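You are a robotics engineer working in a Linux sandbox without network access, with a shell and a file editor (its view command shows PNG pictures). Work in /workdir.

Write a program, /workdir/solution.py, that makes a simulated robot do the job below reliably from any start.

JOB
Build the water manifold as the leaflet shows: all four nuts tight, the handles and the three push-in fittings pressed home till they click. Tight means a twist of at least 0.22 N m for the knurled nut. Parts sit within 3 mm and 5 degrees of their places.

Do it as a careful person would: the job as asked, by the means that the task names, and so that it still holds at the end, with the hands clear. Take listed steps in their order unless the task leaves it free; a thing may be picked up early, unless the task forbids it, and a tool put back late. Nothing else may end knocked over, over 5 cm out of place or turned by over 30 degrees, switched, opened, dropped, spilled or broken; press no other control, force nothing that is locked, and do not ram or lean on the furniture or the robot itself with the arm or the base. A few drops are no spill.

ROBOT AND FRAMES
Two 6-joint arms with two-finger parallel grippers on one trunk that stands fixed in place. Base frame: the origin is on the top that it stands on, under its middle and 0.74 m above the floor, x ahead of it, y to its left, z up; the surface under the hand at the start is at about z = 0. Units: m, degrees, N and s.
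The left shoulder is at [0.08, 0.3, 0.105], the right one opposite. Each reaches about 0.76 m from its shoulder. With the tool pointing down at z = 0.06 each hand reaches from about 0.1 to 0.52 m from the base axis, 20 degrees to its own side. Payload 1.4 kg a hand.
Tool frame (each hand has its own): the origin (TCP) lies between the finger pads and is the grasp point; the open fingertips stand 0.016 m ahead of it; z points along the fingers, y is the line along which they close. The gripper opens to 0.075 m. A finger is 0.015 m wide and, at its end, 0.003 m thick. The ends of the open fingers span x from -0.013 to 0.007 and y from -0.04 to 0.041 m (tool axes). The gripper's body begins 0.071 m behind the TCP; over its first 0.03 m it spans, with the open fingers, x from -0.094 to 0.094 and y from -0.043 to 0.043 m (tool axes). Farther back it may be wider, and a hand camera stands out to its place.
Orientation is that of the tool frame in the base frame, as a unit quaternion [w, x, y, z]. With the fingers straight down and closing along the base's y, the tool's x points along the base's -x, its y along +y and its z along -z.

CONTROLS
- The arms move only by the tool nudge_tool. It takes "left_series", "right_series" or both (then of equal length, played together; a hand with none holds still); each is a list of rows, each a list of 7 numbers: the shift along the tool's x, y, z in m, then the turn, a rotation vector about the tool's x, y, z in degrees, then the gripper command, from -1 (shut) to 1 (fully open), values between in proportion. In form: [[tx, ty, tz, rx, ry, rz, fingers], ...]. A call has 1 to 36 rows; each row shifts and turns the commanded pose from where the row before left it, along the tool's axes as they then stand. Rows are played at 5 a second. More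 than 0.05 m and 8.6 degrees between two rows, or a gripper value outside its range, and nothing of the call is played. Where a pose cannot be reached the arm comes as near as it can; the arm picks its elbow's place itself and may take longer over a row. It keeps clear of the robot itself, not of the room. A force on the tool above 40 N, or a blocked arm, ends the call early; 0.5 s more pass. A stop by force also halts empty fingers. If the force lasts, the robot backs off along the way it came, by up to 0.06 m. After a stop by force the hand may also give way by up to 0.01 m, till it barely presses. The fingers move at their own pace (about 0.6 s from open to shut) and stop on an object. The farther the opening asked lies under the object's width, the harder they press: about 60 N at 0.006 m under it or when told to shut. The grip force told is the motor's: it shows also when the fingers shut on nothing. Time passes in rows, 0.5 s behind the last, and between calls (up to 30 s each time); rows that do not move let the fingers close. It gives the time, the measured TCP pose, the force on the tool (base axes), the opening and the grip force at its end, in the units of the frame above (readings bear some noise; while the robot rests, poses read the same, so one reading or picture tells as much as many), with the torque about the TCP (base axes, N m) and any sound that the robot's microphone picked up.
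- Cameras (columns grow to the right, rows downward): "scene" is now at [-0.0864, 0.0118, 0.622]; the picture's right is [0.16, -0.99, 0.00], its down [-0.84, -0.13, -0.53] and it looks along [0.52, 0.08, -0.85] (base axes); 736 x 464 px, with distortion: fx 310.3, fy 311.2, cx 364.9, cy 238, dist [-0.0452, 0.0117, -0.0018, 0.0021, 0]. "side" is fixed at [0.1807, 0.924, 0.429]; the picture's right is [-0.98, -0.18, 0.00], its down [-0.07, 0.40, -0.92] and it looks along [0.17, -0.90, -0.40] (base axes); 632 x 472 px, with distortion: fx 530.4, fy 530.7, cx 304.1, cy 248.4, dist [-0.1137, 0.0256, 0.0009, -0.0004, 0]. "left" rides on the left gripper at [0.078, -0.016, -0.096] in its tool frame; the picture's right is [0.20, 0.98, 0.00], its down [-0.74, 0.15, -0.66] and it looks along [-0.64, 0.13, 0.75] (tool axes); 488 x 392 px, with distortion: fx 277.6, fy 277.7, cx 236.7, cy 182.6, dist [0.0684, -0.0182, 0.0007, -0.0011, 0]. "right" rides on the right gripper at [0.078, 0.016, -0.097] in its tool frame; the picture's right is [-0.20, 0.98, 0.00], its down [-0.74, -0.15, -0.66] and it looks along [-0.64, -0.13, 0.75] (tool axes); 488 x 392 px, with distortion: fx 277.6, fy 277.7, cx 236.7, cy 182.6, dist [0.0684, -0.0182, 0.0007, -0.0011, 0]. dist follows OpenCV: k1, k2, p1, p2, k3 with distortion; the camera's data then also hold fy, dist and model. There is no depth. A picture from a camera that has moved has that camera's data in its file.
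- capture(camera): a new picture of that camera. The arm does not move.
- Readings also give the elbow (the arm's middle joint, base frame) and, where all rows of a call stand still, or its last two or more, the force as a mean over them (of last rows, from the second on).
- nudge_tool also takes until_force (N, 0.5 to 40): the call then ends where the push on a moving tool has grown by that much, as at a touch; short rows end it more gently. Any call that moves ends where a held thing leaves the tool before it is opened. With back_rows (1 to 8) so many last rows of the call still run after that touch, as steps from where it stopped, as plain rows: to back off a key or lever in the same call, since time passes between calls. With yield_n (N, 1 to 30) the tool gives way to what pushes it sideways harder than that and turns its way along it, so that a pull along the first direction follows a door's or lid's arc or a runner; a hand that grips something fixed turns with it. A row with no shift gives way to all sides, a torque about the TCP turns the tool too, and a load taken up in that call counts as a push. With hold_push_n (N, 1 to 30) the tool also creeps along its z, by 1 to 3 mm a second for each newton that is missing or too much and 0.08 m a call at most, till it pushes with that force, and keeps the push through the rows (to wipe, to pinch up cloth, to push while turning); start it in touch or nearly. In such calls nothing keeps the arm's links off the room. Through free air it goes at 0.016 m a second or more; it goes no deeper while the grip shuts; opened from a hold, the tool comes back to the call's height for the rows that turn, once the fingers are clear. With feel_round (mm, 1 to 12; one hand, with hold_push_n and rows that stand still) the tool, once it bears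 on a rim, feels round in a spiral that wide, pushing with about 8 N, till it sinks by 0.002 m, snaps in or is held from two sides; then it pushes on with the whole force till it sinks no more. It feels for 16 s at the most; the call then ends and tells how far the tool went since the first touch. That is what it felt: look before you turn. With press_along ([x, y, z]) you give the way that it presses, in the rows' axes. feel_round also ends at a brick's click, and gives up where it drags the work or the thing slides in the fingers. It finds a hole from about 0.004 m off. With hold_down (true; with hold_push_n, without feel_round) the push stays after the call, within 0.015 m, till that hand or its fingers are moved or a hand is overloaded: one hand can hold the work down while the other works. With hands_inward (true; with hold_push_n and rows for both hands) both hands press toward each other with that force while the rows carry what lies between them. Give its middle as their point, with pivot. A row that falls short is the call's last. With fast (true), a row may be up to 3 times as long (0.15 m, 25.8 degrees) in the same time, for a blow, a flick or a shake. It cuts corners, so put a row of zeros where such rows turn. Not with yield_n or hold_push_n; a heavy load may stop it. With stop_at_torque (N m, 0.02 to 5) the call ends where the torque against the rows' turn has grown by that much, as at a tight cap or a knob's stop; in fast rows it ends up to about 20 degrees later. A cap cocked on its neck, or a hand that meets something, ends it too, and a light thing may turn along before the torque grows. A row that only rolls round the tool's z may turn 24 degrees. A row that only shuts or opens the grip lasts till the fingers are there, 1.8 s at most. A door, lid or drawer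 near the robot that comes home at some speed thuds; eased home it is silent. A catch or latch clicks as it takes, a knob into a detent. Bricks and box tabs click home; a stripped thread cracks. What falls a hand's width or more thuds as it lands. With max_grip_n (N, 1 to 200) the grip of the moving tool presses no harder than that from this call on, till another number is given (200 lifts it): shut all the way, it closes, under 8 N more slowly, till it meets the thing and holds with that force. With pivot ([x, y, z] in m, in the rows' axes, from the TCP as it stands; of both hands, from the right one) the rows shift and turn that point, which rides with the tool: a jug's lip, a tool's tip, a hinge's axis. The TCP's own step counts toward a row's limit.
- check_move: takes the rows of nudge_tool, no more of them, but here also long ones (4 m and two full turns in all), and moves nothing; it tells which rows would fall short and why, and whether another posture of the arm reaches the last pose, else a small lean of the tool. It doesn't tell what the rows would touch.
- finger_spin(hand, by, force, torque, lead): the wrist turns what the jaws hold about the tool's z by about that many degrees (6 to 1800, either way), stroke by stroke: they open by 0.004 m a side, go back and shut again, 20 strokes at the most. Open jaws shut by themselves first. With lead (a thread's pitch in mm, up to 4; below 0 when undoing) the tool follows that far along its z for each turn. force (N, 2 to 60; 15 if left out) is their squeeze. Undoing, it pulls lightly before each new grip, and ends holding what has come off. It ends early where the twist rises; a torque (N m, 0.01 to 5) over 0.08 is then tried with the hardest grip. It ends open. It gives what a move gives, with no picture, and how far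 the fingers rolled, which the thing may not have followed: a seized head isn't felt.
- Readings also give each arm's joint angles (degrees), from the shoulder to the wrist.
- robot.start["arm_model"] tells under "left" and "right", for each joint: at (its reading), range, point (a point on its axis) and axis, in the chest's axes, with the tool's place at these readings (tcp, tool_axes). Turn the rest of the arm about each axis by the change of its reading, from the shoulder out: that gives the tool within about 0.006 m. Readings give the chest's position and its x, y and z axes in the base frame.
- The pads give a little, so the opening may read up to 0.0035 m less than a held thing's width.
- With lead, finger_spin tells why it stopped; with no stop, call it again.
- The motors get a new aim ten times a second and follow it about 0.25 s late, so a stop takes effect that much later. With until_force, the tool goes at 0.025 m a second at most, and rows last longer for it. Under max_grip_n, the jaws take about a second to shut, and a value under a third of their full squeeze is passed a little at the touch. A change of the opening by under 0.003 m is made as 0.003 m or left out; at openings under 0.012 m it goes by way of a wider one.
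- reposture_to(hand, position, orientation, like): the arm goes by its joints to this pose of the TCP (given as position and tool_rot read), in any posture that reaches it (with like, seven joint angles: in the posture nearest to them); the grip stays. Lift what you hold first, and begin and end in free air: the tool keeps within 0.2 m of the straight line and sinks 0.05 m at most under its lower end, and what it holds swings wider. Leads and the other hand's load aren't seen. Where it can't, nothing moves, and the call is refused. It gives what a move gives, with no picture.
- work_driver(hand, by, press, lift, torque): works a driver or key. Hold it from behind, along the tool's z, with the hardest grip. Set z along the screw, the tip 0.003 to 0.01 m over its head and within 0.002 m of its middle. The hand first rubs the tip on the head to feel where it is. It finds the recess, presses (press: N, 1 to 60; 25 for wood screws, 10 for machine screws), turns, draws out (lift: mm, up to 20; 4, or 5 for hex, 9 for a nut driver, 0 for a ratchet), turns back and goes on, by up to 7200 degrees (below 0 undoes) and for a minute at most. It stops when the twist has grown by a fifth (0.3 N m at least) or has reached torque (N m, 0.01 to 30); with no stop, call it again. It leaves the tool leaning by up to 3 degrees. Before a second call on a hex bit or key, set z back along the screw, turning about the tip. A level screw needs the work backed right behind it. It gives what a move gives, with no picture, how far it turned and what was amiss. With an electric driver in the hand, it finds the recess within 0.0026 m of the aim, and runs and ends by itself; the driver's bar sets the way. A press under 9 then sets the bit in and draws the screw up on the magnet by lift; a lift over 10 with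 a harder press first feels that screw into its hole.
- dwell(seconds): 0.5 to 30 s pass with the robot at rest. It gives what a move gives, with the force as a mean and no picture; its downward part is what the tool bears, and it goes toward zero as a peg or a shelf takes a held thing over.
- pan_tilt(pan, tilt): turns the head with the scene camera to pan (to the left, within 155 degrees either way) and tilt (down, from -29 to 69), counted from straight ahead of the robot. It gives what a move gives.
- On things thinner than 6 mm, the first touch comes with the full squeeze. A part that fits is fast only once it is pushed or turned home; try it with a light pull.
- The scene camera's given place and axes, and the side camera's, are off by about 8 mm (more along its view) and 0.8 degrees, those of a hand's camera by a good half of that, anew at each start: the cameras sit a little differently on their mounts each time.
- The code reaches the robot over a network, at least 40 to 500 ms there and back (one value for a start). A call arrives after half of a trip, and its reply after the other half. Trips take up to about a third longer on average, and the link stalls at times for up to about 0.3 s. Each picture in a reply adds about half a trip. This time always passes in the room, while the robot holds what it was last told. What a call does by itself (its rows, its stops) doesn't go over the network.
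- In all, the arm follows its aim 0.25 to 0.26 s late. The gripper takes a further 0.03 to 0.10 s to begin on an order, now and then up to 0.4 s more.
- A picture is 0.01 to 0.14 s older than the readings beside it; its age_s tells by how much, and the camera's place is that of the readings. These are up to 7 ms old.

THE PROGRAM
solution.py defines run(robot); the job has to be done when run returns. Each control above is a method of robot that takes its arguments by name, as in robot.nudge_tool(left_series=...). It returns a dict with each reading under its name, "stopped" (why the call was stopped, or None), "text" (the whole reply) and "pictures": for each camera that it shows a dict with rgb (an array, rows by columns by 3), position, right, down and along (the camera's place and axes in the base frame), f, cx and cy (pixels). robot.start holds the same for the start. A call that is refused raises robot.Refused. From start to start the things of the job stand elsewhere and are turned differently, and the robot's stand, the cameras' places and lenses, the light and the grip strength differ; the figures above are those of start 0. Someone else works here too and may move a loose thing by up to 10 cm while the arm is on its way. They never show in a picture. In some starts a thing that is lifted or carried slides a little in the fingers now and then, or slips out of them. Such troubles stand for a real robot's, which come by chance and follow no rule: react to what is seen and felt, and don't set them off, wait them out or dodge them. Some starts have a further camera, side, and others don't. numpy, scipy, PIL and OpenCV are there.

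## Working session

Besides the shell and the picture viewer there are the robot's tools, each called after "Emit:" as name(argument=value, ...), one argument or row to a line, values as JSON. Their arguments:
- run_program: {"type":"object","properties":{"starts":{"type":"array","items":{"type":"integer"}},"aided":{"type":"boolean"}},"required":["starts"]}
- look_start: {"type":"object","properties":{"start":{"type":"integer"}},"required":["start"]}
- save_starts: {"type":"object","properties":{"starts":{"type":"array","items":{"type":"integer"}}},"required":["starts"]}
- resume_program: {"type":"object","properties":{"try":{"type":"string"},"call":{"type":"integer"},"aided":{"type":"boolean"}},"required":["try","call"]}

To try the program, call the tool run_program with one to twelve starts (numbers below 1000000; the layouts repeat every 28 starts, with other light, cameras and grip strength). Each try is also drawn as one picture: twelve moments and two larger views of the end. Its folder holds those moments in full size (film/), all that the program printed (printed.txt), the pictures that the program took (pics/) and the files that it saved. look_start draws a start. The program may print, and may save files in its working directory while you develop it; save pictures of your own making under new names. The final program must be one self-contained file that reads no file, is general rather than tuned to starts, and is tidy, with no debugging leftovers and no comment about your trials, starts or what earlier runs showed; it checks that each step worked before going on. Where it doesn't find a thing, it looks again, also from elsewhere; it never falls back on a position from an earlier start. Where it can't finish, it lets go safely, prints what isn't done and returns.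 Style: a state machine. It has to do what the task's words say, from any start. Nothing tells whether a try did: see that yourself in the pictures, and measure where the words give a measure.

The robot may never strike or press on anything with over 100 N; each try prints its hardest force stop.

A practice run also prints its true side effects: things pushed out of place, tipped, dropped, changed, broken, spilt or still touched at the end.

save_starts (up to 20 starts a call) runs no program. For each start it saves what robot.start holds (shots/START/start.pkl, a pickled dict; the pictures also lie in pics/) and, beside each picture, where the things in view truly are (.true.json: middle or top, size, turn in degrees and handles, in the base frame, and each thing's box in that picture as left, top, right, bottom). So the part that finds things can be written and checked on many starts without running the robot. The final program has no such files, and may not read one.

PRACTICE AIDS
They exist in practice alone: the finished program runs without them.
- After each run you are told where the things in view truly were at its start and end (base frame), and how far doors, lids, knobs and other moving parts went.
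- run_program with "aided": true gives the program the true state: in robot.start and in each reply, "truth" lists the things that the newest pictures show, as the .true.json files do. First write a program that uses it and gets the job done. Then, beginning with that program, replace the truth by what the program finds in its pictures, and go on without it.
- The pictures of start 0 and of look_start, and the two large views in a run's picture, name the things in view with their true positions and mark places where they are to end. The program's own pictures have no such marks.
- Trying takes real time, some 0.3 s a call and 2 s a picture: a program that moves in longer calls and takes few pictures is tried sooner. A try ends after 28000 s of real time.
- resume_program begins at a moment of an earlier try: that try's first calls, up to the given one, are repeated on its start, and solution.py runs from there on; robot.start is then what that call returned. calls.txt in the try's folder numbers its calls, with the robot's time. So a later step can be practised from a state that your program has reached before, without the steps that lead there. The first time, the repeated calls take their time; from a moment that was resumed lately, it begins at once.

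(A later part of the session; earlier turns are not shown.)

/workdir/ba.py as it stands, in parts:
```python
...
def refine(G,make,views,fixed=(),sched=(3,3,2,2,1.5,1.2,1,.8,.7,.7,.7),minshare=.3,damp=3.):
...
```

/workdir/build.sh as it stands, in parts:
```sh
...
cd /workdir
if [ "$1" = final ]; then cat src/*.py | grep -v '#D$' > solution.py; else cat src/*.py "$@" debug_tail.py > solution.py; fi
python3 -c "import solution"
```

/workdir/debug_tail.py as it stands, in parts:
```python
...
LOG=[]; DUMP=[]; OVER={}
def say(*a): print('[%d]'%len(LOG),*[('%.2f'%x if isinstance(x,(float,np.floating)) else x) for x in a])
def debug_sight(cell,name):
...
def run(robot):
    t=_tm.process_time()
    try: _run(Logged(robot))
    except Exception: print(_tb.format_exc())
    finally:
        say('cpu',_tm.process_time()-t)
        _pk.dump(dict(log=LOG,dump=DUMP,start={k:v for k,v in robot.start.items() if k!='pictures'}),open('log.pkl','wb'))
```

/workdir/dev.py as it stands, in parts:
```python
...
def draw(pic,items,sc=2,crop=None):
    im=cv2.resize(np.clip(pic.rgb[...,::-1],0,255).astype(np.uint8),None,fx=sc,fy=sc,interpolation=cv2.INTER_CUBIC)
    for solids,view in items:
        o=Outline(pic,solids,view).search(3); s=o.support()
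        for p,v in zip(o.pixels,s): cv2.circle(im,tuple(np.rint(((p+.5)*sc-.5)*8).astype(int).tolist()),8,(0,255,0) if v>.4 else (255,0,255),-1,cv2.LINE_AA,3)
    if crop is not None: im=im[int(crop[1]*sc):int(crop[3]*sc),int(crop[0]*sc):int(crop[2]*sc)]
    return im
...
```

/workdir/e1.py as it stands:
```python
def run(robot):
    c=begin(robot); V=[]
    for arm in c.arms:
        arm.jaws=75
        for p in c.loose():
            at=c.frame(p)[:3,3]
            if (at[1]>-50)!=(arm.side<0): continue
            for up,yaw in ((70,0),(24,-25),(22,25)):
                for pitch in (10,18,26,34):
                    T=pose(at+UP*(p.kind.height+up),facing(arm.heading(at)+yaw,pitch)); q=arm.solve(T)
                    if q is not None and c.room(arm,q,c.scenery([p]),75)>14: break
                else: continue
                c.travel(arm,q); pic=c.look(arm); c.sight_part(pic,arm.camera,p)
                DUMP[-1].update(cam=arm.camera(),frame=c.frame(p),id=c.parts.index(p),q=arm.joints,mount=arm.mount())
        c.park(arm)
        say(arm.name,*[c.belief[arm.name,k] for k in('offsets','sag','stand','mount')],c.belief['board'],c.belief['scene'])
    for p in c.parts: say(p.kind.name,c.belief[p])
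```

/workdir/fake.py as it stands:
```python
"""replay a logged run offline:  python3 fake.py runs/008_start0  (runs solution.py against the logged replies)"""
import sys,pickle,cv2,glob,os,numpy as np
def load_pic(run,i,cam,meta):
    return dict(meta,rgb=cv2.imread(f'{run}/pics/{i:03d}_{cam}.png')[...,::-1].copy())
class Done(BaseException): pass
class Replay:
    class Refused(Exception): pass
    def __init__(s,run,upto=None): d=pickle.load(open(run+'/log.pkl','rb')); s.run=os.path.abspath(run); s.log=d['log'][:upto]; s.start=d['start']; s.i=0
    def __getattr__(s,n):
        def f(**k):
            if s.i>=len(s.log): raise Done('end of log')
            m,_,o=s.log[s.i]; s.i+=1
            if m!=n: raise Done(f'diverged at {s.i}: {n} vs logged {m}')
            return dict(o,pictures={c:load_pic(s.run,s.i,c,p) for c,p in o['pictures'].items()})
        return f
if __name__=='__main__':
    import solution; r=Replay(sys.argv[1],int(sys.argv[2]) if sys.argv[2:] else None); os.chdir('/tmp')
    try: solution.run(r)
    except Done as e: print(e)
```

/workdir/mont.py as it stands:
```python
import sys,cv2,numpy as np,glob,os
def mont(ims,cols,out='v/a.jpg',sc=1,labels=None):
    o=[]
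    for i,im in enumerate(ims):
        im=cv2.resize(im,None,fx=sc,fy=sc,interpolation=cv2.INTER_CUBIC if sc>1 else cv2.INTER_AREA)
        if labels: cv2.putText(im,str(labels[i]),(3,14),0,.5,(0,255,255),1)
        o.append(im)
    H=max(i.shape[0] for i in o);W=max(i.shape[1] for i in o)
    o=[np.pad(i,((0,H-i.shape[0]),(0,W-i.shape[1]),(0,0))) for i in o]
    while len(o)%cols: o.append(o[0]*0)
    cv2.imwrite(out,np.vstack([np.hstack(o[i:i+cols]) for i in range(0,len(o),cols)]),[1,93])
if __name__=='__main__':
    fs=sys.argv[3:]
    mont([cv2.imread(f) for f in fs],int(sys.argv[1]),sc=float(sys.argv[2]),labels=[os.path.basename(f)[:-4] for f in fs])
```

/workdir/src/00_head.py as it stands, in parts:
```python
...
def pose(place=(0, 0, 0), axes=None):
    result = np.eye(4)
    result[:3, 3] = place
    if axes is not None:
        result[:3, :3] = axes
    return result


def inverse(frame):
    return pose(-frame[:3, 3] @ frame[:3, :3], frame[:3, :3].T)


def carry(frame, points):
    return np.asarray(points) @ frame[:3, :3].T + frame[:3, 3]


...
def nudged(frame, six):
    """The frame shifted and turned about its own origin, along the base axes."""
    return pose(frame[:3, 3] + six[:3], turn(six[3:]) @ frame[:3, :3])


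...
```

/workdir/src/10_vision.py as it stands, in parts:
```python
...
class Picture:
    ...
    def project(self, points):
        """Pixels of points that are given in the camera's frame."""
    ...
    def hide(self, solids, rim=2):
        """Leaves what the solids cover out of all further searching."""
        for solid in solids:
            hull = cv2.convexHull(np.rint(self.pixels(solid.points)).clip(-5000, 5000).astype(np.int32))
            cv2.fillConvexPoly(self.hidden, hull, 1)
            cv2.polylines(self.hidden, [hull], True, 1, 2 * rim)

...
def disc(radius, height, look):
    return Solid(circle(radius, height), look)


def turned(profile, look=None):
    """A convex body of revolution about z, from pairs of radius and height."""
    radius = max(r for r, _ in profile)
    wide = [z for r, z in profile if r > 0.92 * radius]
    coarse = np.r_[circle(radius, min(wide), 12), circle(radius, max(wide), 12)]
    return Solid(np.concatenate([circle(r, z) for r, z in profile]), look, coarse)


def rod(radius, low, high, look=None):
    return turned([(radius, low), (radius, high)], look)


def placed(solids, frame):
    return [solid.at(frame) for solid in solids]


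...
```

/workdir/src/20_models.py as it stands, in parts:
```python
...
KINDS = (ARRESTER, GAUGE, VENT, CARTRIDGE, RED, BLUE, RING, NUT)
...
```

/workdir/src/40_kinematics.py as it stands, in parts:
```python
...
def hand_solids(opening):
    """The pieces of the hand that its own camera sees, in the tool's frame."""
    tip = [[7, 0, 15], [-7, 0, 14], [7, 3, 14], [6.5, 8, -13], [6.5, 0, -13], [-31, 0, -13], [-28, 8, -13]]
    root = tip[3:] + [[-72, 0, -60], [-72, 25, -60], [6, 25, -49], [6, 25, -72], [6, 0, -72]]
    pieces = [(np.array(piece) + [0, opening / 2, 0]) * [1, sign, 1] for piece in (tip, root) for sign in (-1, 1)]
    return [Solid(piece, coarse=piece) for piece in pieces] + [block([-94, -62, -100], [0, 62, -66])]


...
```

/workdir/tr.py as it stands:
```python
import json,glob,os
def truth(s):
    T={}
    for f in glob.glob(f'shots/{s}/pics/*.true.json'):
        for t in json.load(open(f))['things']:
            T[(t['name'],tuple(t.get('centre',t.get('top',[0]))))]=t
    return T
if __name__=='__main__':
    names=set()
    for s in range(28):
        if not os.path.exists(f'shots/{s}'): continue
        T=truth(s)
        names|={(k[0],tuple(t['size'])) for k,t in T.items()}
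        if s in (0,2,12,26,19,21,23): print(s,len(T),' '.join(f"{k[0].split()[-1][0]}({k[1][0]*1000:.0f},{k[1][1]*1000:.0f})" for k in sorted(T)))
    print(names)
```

```bash
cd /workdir
python3 - <<'E'
s=open('debug_tail.py').read()
s=s.replace("else x) for x in a])","else x) for x in a],file=open('say.txt','a'))")
s=s.replace("except Exception: print(_tb.format_exc())","except Exception: say(_tb.format_exc()); print(_tb.format_exc()[-400:])")
open('debug_tail.py','w').write(s)
E
cat >> dev.py <<'E'
import fake
def debug_sight(*a): pass
def say(*a): pass
def runlog(run): return pickle.load(open(run+'/log.pkl','rb'))
def runpic(run,L,call):
    (c,m),=L['log'][call-1][2]['pictures'].items(); p=Picture(fake.load_pic(run,call,c,m)); p.name=c; return p
E
cat > geo2.py <<'E'
from ba import *
G0=dict(dz=0.,
 c_r0=9.5,c_z0=2.,c_r1=11.,c_z1=24.,c_rf=14.,c_z2=27.,c_rs=6.5,c_z3=52.,c_rt=5.5,c_z4=64.,c_re=4.,c_h=66.,
 r_r=13.5,r_h=9.,r_i=7.2,r_zi=8.,r_rb=13.5,
 n_r=20.,n_z=25.5,n_rt=18.5,n_h=27.,n_i=7.4,n_rb=20.,
 h_r=19.,h_z=18.,h_rt=16.,h_h=22.,h_i=6.5,h_zi=22.,h_rb=19.,
 g_r=25.,g_z0=40.,g_z1=60.,g_i=23.5,g_zi=60.,
 v_r=15.,v_z0=38.,v_z1=70.,v_rc=5.,v_z2=78.,v_rb=11.,v_zb=33.,
 a_r=14.,a_z0=40.,a_z1=108.,a_rt=9.,a_h=116.,a_rb=9.,a_zb=34.)
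def make(G,k):
    g=type('G',(),G)
    if k=='cartridge': S=[turned([(g.c_r0,0),(g.c_r1,g.c_z0),(g.c_r1,g.c_z1)],'brass'),rod(g.c_rf,g.c_z1,g.c_z2,'brass'),rod(g.c_rs,g.c_z2,g.c_z3,'any'),turned([(g.c_rt,g.c_z3),(g.c_rt,g.c_z4),(g.c_re,g.c_h)],'any'),disc(g.c_re,g.c_h,'any')]
    if k=='ring': S=[turned([(g.r_rb,0),(g.r_r,g.r_h)],'grey|not dark'),disc(g.r_r,g.r_h,'not dark'),disc(g.r_i,g.r_zi,'dark')]
    if k=='nut': S=[turned([(g.n_rb,0),(g.n_r,g.n_z),(g.n_rt,g.n_h)],'any'),disc(g.n_rt,g.n_h,'any'),disc(g.n_i,g.n_h,'dark')]
    if 'handle' in k: c=k.split()[0];S=[turned([(g.h_rb,0),(g.h_r,g.h_z),(g.h_rt,g.h_h)],c),disc(g.h_i,g.h_zi,'not '+c)]
    if k=='gauge': S=[rod(g.g_r,g.g_z0,g.g_z1,'dark'),disc(g.g_i,g.g_zi,'not dark')]
    if k=='vent': S=[turned([(g.v_rb,g.v_zb),(g.v_r,g.v_z0),(g.v_r,g.v_z1)],'brass'),disc(g.v_r,g.v_z1,'any'),rod(g.v_rc,g.v_z1,g.v_z2,'dark|not brass')]
    if k=='arrester': S=[turned([(g.a_rb,g.a_zb),(g.a_r,g.a_z0),(g.a_r,g.a_z1),(g.a_rt,g.a_h)],'copper')]
    return placed(S,pose([0,0,g.dz]))
def views():
  V=[]
  for run in sorted(glob.glob('runs/008_*')):
    L=runlog(run)
    for d in L['dump']:
        if 'cam' in d and d['share']>.2:
            p=runpic(run,L,d['call']);p.camera=d['mount'];p.hide(hand_solids(75));F=d['frame'].copy();F[2,3]=0
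            V.append(dict(pic=p,tag=d['name'],run=run,view_of=lambda v,C=inverse(d['cam']),F=F:C@nudged(F,v),prior=np.diag([5,5,1,.25,.25,.01])**2,reach=9))
  return V
def show(V,G,make,n=2):
    ims=[]
    for k in KINDS:
        W=[v for v in V if v['tag']==k.name]
        if not W: continue
        A=np.array([v['v'] for v in W]);print(k.name,len(W),'share',np.percentile([v['fit'].share for v in W],[0,20,50]),'z,rx,ry',A.mean(0)[2:5],A.std(0)[2:5])
        for v in W[1::max(1,len(W)//n)][:n]:
            T=v['view_of'](v['v']);M=make(G,k.name);P=v['pic'].project(carry(T,np.concatenate([s.points for s in M])));c=(P.min(0)+P.max(0))/2;r=np.ptp(P,axis=0).max()/2+6
            ims.append(draw(v['pic'],[(M,T)],sc=130/r,crop=(*np.maximum(c-r,0),*(c+r)))[::-1,::-1])
    mont(ims,6)
if __name__=='__main__':
    V=views();G=refine(dict(G0),make,V,fixed=('c_h','n_h','r_h','h_h'),sched=(3,3,2,2,1.5,1.2,1,.8,.7,.7,.7),minshare=.2,damp=1.)
    show(V,G,make);pickle.dump(G,open('geo2.pkl','wb'))
E
time python3 geo2.py
```

```text
[ WARN:0@0.231] global loadsave.cpp:275 findDecoder imread_('runs/008_start3/pics/029_left.png'): can't open/read file: check file path/integrity
Traceback (most recent call last):
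  File "/workdir/geo2.py", line 40, in <module>
    V=views();G=refine(dict(G0),make,V,fixed=('c_h','n_h','r_h','h_h'),sched=(3,3,2,2,1.5,1.2,1,.8,.7,.7,.7),minshare=.2,damp=1.)
  File "/workdir/geo2.py", line 26, in views
    p=runpic(run,L,d['call']);p.camera=d['mount'];p.hide(hand_solids(75));F=d['frame'].copy();F[2,3]=0
  File "/workdir/dev.py", line 30, in runpic
    (c,m),=L['log'][call-1][2]['pictures'].items(); p=Picture(fake.load_pic(run,call,c,m)); p.name=c; return p
                                                              ~~~~~~~~~~~~~^^^^^^^^^^^^^^
  File "/workdir/fake.py", line 4, in load_pic
    return dict(meta,rgb=cv2.imread(f'{run}/pics/{i:03d}_{cam}.png')[...,::-1].copy())
                         ~~~~~~~~~~~~~~~~~~~~~~~~~~~~~~~~~~~~~~~~~~~^^^^^^^^^^
TypeError: 'NoneType' object is not subscriptable

real	0m0.445s
user	0m0.362s
sys	0m0.056s
```

View /workdir/v/a.jpg

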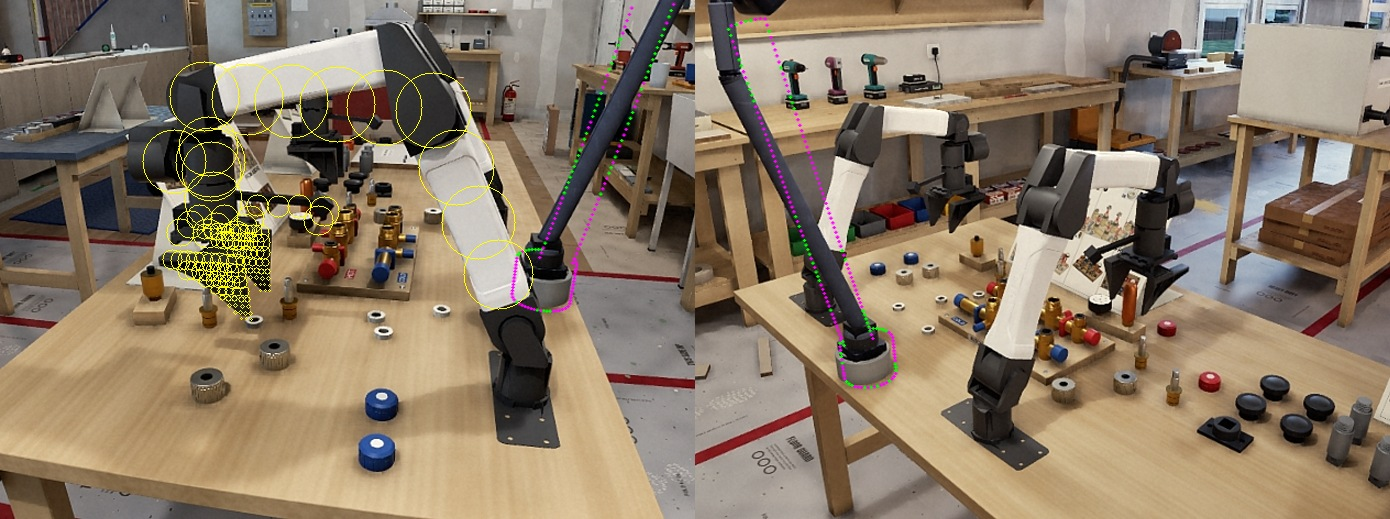

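```bash
cd /workdir && ls runs/008_start3 runs/008_start3/film | tr '\n' ' '; ls runs/008_start3/pics/*.png | xargs -n1 basename | tr '\n' ' '; grep -c capture runs/008_start3/calls.txt; du -sh runs/006_start0/log.pkl
```

```text
runs/008_start3: calls.txt film film.png log.pkl pics printed.txt solution.py  runs/008_start3/film: 00_0s.png 01_26s.png 02_55s.png 03_84s.png 04_107s.png 05_130s.png 06_171s.png 07_208s.png 08_253s.png 09_303s.png 10_381s.png 11_429s.png 000_left.png 000_right.png 000_scene.png 000_side.png 009_scene.png 013_right.png 016_right.png 019_right.png 028_left.png 030_left.png 033_left.png 043_left.png 045_left.png 048_left.png 051_left.png 054_left.png 056_left.png 059_left.png 061_left.png 065_left.png 068_left.png 070_left.png 073_left.png 075_left.png 077_left.png 081_left.png 083_left.png 086_left.png 088_left.png 090_left.png 093_left.png 096_left.png 099_left.png 101_left.png 103_left.png 106_left.png 108_left.png 115_right.png 117_right.png 119_right.png 121_right.png 124_right.png 126_right.png 128_right.png 130_right.png 134_right.png 136_right.png 139_right.png 141_right.png 143_right.png 145_right.png 148_right.png 150_right.png 152_right.png 154_right.png 157_right.png 159_right.png 161_right.png 163_right.png 55
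33M	runs/006_start0/log.pkl
```

```bash
cd /workdir && head -14 runs/008_start3/calls.txt | cut -c1-160; python3 -c "
from dev import *
L=runlog('runs/008_start3')
for l in L['log'][:8]: print(l[0],[len(v) if isinstance(v,list) else v for v in l[1].values()],l[2].get('t'))
"; wc -l runs/008_start3/calls.txt
```

```text
1 8.0 s nudge_tool
2 12.0 s nudge_tool
3 20.1 s nudge_tool
4 24.2 s nudge_tool
5 25.7 s pan_tilt
6 25.9 s capture
7 37.4 s nudge_tool
8 42.0 s nudge_tool
9 42.3 s capture
10 47.4 s nudge_tool
11 47.6 s capture
12 54.9 s nudge_tool
13 55.2 s capture
14 63.5 s nudge_tool
nudge_tool [36] 8.0
nudge_tool [16] 12.0
nudge_tool [36] 20.1
nudge_tool [17] 24.2
pan_tilt [-3.0, 58.0] 25.7
capture ['scene'] None
nudge_tool [36] 37.4
nudge_tool [19] 42.0
132 runs/008_start3/calls.txt
```

```bash
cd /workdir && python3 - <<'E'
s=open('fake.py').read()
s=s.replace('''def load_pic(run,i,cam,meta):
    return dict(meta,rgb=cv2.imread(f'{run}/pics/{i:03d}_{cam}.png')[...,::-1].copy())''','''_F={}
def load_pic(run,i,cam,meta):
    if run not in _F:
        calls=[n+1 for n,l in enumerate(pickle.load(open(run+'/log.pkl','rb'))['log']) if l[0]=='capture']
        fs=sorted(glob.glob(run+'/pics/*.png'),key=lambda f:int(os.path.basename(f).split('_')[0]))
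        _F[run]=dict(zip(calls,fs[-len(calls):]))
    assert cam in _F[run][i]
    return dict(meta,rgb=cv2.imread(_F[run][i])[...,::-1].copy())''')
open('fake.py','w').write(s)
E
time python3 geo2.py
```

```text
3.0:0.711/2.11 3.0:0.773/2.10 Traceback (most recent call last):
  File "/workdir/geo2.py", line 40, in <module>
    V=views();G=refine(dict(G0),make,V,fixed=('c_h','n_h','r_h','h_h'),sched=(3,3,2,2,1.5,1.2,1,.8,.7,.7,.7),minshare=.2,damp=1.)
                ~~~~~~^^^^^^^^^^^^^^^^^^^^^^^^^^^^^^^^^^^^^^^^^^^^^^^^^^^^^^^^^^^^^^^^^^^^^^^^^^^^^^^^^^^^^^^^^^^^^^^^^^^^^^^^^^^
  File "/workdir/ba.py", line 19, in refine
    M=mk(G);P0=np.concatenate([s.points for s in M])
  File "/workdir/ba.py", line 18, in <lambda>
    mk=(lambda g:make(g)) if tag is None else (lambda g:make(g,tag))
                                                        ~~~~^^^^^^^
  File "/workdir/geo2.py", line 13, in make
    if k=='ring': S=[turned([(g.r_rb,0),(g.r_r,g.r_h)],'grey|not dark'),disc(g.r_r,g.r_h,'not dark'),disc(g.r_i,g.r_zi,'dark')]
                     ~~~~~~^^^^^^^^^^^^^^^^^^^^^^^^^^^^^^^^^^^^^^^^^^^^
  File "/workdir/src/10_vision.py", line 157, in turned
    return Solid(np.concatenate([circle(r, z) for r, z in profile]), look, coarse)
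  File "/workdir/src/10_vision.py", line 118, in __init__
    planes = ConvexHull(coarse).equations
             ~~~~~~~~~~^^^^^^^^
  File "scipy/spatial/_qhull.pyx", line 2492, in scipy.spatial._qhull.ConvexHull.__init__
  File "scipy/spatial/_qhull.pyx", line 356, in scipy.spatial._qhull._Qhull.__init__
scipy.spatial._qhull.QhullError: QH6154 Qhull precision error: Initial simplex is flat (facet 1 is coplanar with the interior point)

While executing:  | qhull i Qt
Options selected for Qhull 2020.2.r 2020/08/31:
  run-id 943219900  incidence  Qtriangulate  _pre-merge  _zero-centrum
  _max-width 27  Error-roundoff 1.9e-14  _one-merge 1.3e-13
  _near-inside 6.6e-13  Visible-distance 3.8e-14  U-max-coplanar 3.8e-14
  Width-outside 7.5e-14  _wide-facet 2.3e-13  _maxoutside 1.5e-13

The input to qhull appears to be less than 3 dimensional, or a
computation has overflowed.

Qhull could not construct a clearly convex simplex from points:
- p3(v4): 8.3e-16    14     9
- p9(v3): -2.5e-15   -14     9
- p0(v2):    14     0     9
- p6(v1):   -14 1.7e-15     9

The center point is coplanar with a facet, or a vertex is coplanar
with a neighboring facet.  The maximum round off error for
computing distances is 1.9e-14.  The center point, facets and distances
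to the center point are as follows:

center point -4.441e-16 4.147e-16        9

facet p9 p0 p6 distance=    0
facet p3 p0 p6 distance=    0
facet p3 p9 p6 distance=    0
facet p3 p9 p0 distance=    0

These points either have a maximum or minimum x-coordinate, or
they maximize the determinant for k coordinates.  Trial points
are first selected from points that maximize a coordinate.

The min and max coordinates for each dimension are:
  0:    -13.55     13.55  difference= 27.09
  1:    -13.55     13.55  difference= 27.09
  2:         9         9  difference=    0

If the input should be full dimensional, you have several options that
may determine an initial simplex:
  - use 'QJ'  to joggle the input and make it full dimensional
  - use 'QbB' to scale the points to the unit cube
  - use 'QR0' to randomly rotate the input for different maximum points
  - use 'Qs'  to search all points for the initial simplex
  - use 'En'  to specify a maximum roundoff error less than 1.9e-14.
  - trace execution with 'T3' to see the determinant for each point.

If the input is lower dimensional:
  - use 'QJ' to joggle the input and make it full dimensional
  - use 'Qbk:0Bk:0' to delete coordinate k from the input.  You should
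    pick the coordinate with the least range.  The hull will have the
    correct topology.
  - determine the flat containing the points, rotate the points
    into a coordinate plane, and delete the other coordinates.
  - add one or more points to make the input full dimensional.


real	0m6.136s
user	0m5.579s
sys	0m0.429s
```

```bash
cd /workdir && sed -i "s/turned(\[(g.r_rb,0),(g.r_r,g.r_h)\],'grey|not dark')/rod(g.r_r,g.r_z0,g.r_h,'any')/; s/r_rb=13.5/r_z0=0./" geo2.py && python3 geo2.py 2>&1 | tail -12
```

```text
3.0:0.711/2.14 3.0:0.774/2.12 2.0:0.759/0.96 2.0:0.767/0.73 1.5:0.772/0.46 1.2:0.772/0.40 1.0:0.776/0.39 0.8:0.788/0.46 0.7:0.795/0.38 0.7:0.795/0.37 0.7:0.796/0.25 
dz=-0.21?, c_r0=9.50?, c_z0=0.45?, c_r1=10.57, c_z1=25.76, c_rf=13.74, c_z2=28.91, c_rs=6.91, c_z3=52.47, c_rt=5.39, c_z4=63.55, c_re=4.16, r_r=13.54, r_i=7.20?, r_zi=8.00?, r_z0=0.95, n_r=19.30, n_z=26.71, n_rt=19.08, n_i=7.34, n_rb=19.45, h_r=19.20, h_z=18.85, h_rt=16.51, h_i=6.96, h_zi=22.97, h_rb=18.33, g_r=25.03, g_z0=40.41?, g_z1=60.21?, g_i=23.43?, g_zi=59.57?, v_r=16.62, v_z0=41.46?, v_z1=67.44?, v_rc=5.69, v_z2=77.53?, v_rb=10.67?, v_zb=25.20?, a_r=13.73, a_z0=38.57?, a_z1=105.76?, a_rt=8.51?, a_h=115.87?, a_rb=9.00?, a_zb=34.00?
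arrester 9 share [0.336 0.355 0.374] z,rx,ry [ 0.031 -0.018 -0.005] [0.547 0.045 0.022]
gauge 5 share [0.612 0.668 0.711] z,rx,ry [ 0.037 -0.001 -0.01 ] [0.191 0.015 0.01 ]
vent 8 share [0.146 0.317 0.644] z,rx,ry [-0.117 -0.004  0.015] [1.234 0.046 0.05 ]
cartridge 34 share [0.612 0.684 0.736] z,rx,ry [-0.043  0.027  0.011] [0.604 0.084 0.069]
red handle 12 share [0.897 0.919 0.926] z,rx,ry [ 0.125 -0.002  0.029] [0.167 0.036 0.018]
blue handle 16 share [0.82  0.891 0.9  ] z,rx,ry [0.034 0.02  0.015] [0.582 0.03  0.048]
ring 25 share [0.796 0.869 0.898] z,rx,ry [ 0.002 -0.014  0.018] [0.587 0.027 0.039]
nut 32 share [0.637 0.748 0.794] z,rx,ry [0.009 0.011 0.101] [0.614 0.057 0.061]
```

View /workdir/v/a.jpg

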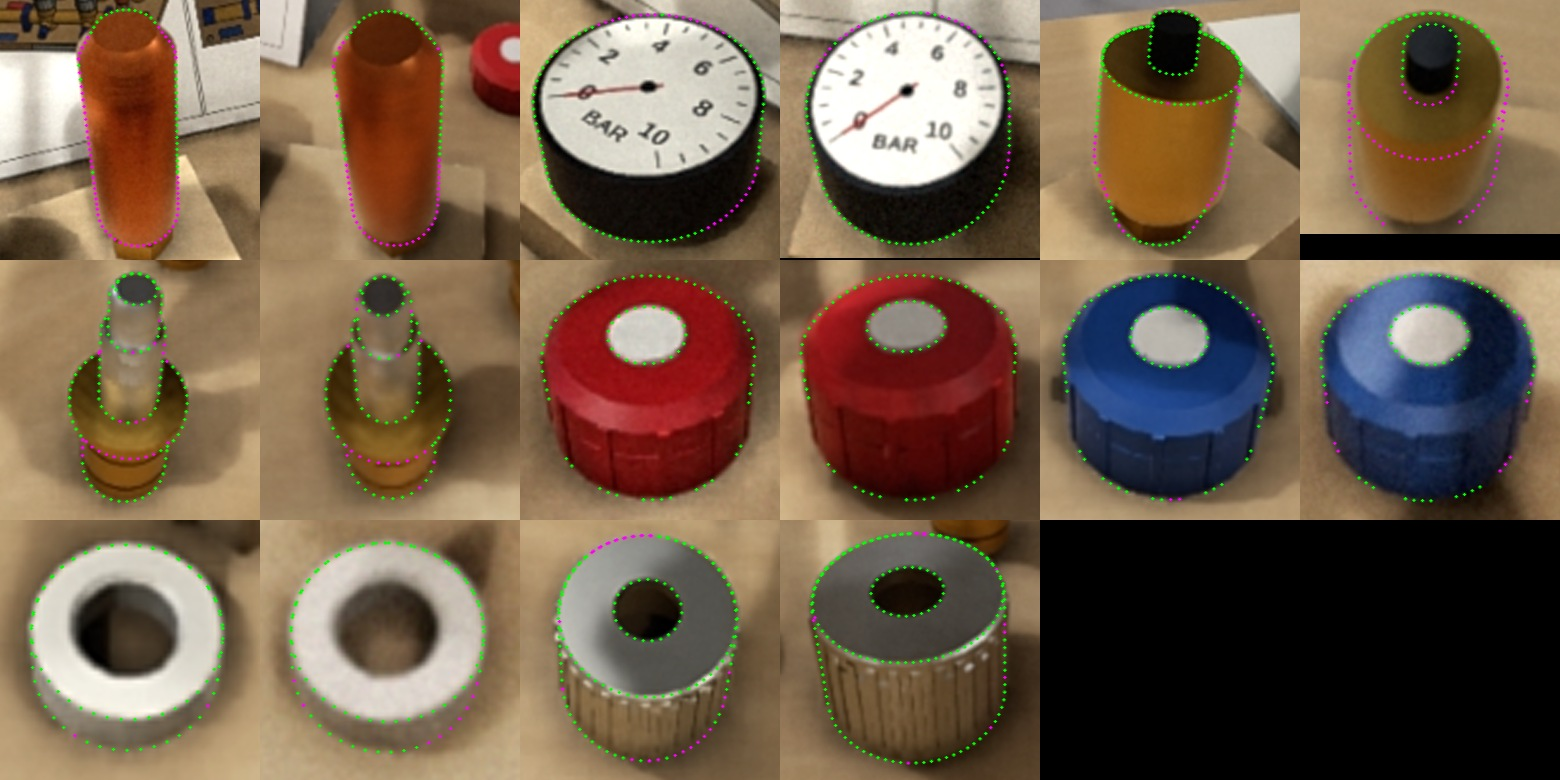

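```bash
cd /workdir && python3 - <<'E'
s=open('geo2.py').read()
s=s.replace("disc(g.r_i,g.r_zi,'dark')","disc(g.r_i,g.r_h,'dark')")
s=s.replace("(g.v_r,g.v_z1)],'brass')","(g.v_r,g.v_z1)],'any')").replace("(g.a_rt,g.a_h)],'copper')]","(g.a_rt,g.a_h)],'any'),disc(g.a_rt,g.a_h,'any')]")
s=s.replace("v_z0=38.,v_z1=70.,v_rc=5.,v_z2=78.,v_rb=11.,v_zb=33.","v_z0=33.,v_z1=64.,v_rc=5.,v_z2=73.,v_rb=11.,v_zb=30.")
s=s.replace("view_of=lambda","id=(run,d['id']),F=F,view_of=lambda")
s=s.replace('''    V=views();G=refine(dict(G0),make,V,fixed=('c_h','n_h','r_h','h_h'),sched=(3,3,2,2,1.5,1.2,1,.8,.7,.7,.7),minshare=.2,damp=1.)
    show(V,G,make)''','''    V=views();fx=('c_h','n_h','r_h','h_h','r_zi','dz','v_r','g_r','a_h');G=refine(dict(G0),make,V,fixed=fx,sched=(3,3,2,2,1.5),minshare=.2,damp=.5)
    for v in V: v['reach']=15
    G=refine(G,make,V,fixed=fx[:-3],sched=(2,1.5,1.2,1,.8,.7,.7,.7,.7,.7),minshare=.4,damp=.3)
    for k in('vent','gauge','arrester'): print(k,[(v['run'][-1],v['v'][:3].round(1)+np.r_[v['F'][:2,3].round(1),0]) for v in V if v['tag']==k])
    show([v for v in V if v['tag'] in('vent','arrester','ring')],G,make)''')
open('geo2.py','w').write(s)
E
python3 geo2.py 2>&1 | tail -7 | sed 's/array//g'
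```

```text
c_r0=9.50?, c_z0=0.65, c_r1=10.59, c_z1=25.95, c_rf=13.72, c_z2=28.97, c_rs=6.90, c_z3=52.43, c_rt=5.38, c_z4=63.57, c_re=4.15, r_r=13.53, r_i=7.30, r_z0=1.14, n_r=19.14, n_z=26.94, n_rt=19.05, n_i=7.33, n_rb=19.45, h_r=19.20, h_z=18.54, h_rt=16.16, h_i=6.97, h_zi=22.60, h_rb=18.62, g_r=24.94, g_z0=40.78?, g_z1=60.50?, g_i=23.61?, g_zi=59.30?, v_r=15.51, v_z0=38.68?, v_z1=67.08?, v_rc=5.42, v_z2=76.21?, v_rb=8.00?, v_zb=24.92?, a_r=13.59, a_z0=41.53?, a_z1=110.05?, a_rt=8.72, a_h=116.87?, a_rb=9.00?, a_zb=34.00?
vent [('3', ([598.2, 216. ,   4.7])), ('3', ([597.8, 221.7,   2.8])), ('5', ([485.4, 247.3,   0.5])), ('5', ([484.4, 246.9,   1. ])), ('5', ([481.1, 247.6,   0.9])), ('9', ([527. , 231.4,  -1.3])), ('9', ([526.7, 235.3,  -4.3])), ('9', ([522.6, 226.9,  -4.1]))]
gauge [('3', ([475.6, -58.2,  -0.1])), ('3', ([475.6, -57.6,   0. ])), ('5', ([ 459. , -169.5,   -0.2])), ('9', ([471.4, -81.5,   0.3])), ('9', ([473.3, -80.2,   0. ]))]
arrester [('3', ([ 479.9, -130.4,    0.4])), ('3', ([ 479.3, -129.5,    0.3])), ('3', ([ 480.2, -132. ,    0.1])), ('5', ([ 472.8, -241.5,   -1. ])), ('5', ([ 472.3, -241.3,   -1.9])), ('5', ([ 474. , -241.8,   -2.1])), ('9', ([ 475.3, -153.5,    1. ])), ('9', ([ 475.2, -154.6,    0.8])), ('9', ([ 476.7, -152.4,    2.5]))]
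arrester 9 share [0.639 0.753 0.814] z,rx,ry [-0.006 -0.168 -0.045] [1.377 0.131 0.092]
vent 8 share [0.416 0.438 0.767] z,rx,ry [ 0.007  0.039 -0.002] [2.953 0.11  0.103]
ring 25 share [0.803 0.868 0.892] z,rx,ry [ 0.002 -0.022  0.011] [0.584 0.027 0.038]
```

View /workdir/v/a.jpg

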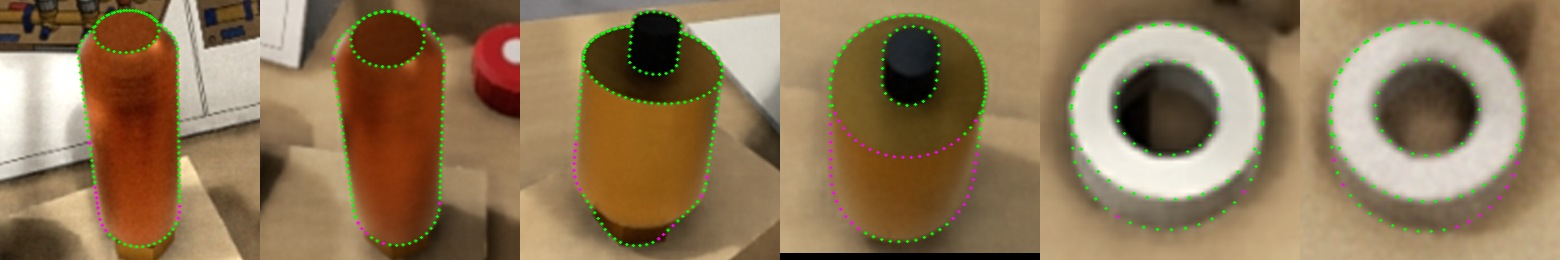

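```bash
cd /workdir && cat > geo3.py <<'E'
from geo2 import *
import io,contextlib
V=views();G1=pickle.load(open('geo2.pkl','rb'));ims=[]
for k,pre in(('vent','v_'),('arrester','a_'),('gauge','g_')):
  for run in sorted({v['run'] for v in V}):
    W=[v for v in V if v['tag']==k and v['run']==run];G=dict(G1,x=0.,y=0.);mk=lambda G,t:placed(make(G,t),pose([G['x'],G['y'],0]))
    fx=[a for a in G1 if not a.startswith(pre)]
    with contextlib.redirect_stdout(io.StringIO()) as o:
        refine(G,mk,W,fixed=fx+['x','y'],sched=(4,4,3,3,2,2),minshare=.1,damp=.3)
        m=np.mean([v['v'] for v in W],0);G['x'],G['y']=m[:2]
        for v in W: v['v'][:2]-=m[:2];v['prior']=np.diag([.7,.7,.6,.2,.2,.01])**2
        refine(G,mk,W,fixed=fx,sched=(2,2,1.5,1.5)+(1,)*14,minshare=.1,damp=.05)
    print(run[-1],len(W),o.getvalue().split('\n')[-2].replace('?',''),[round(v['fit'].share,2).item() for v in W])
E
python3 geo3.py; python3 tr.py | tail -1; grep -h -o '"name": "[a-z ]*"' shots/*/pics/*.true.json | sort | uniq -c
```

```text
3 2 v_r=17.17, v_z0=30.01, v_z1=61.86, v_rc=5.99, v_z2=72.09, v_rb=9.46, v_zb=15.78, x=7.68, y=-0.92 [0.94, 0.87]
5 3 v_r=16.56, v_z0=39.04, v_z1=69.82, v_rc=5.56, v_z2=80.20, v_rb=10.84, v_zb=28.84, x=-2.84, y=1.98 [0.69, 0.8, 0.86]
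9 3 v_r=17.00, v_z0=34.10, v_z1=51.88, v_rc=5.88, v_z2=62.07, v_rb=15.45, v_zb=17.83, x=10.83, y=0.56 [0.75, 0.85, 0.8]
3 3 a_r=13.88, a_z0=36.37, a_z1=107.32, a_rt=9.11, a_h=114.47, a_rb=9.00, a_zb=34.00, x=1.86, y=-0.88 [0.89, 0.82, 0.81]
5 3 a_r=13.56, a_z0=38.68, a_z1=105.35, a_rt=8.73, a_h=114.11, a_rb=9.00, a_zb=34.00, x=-2.14, y=-4.27 [0.9, 0.85, 0.91]
9 3 a_r=13.68, a_z0=43.09, a_z1=113.10, a_rt=8.87, a_h=120.23, a_rb=8.59, a_zb=34.23, x=-2.93, y=0.13 [0.83, 0.67, 0.73]
3 2 g_r=24.82, g_z0=41.19, g_z1=60.96, g_i=23.61, g_zi=59.30, x=-0.49, y=-0.42 [0.62, 0.72]
5 1 g_r=24.89, g_z0=40.72, g_z1=60.47, g_i=23.61, g_zi=59.30, x=-0.23, y=0.01 [0.7]
9 2 g_r=25.12, g_z0=39.60, g_z1=59.63, g_i=23.60, g_zi=59.49, x=0.27, y=0.57 [0.83, 0.84]
{('valve handle', (0.038, 0.038, 0.022)), ('hammer arrester', (0.028, 0.028, 0.108)), ('valve cartridge', (0.028, 0.028, 0.066)), ('knurled nut', (0.04, 0.04, 0.027)), ('packing ring', (0.027, 0.027, 0.009))}
      4 "name": "hammer arrester"
    432 "name": "knurled nut"
    432 "name": "packing ring"
    432 "name": "valve cartridge"
    428 "name": "valve handle"
```

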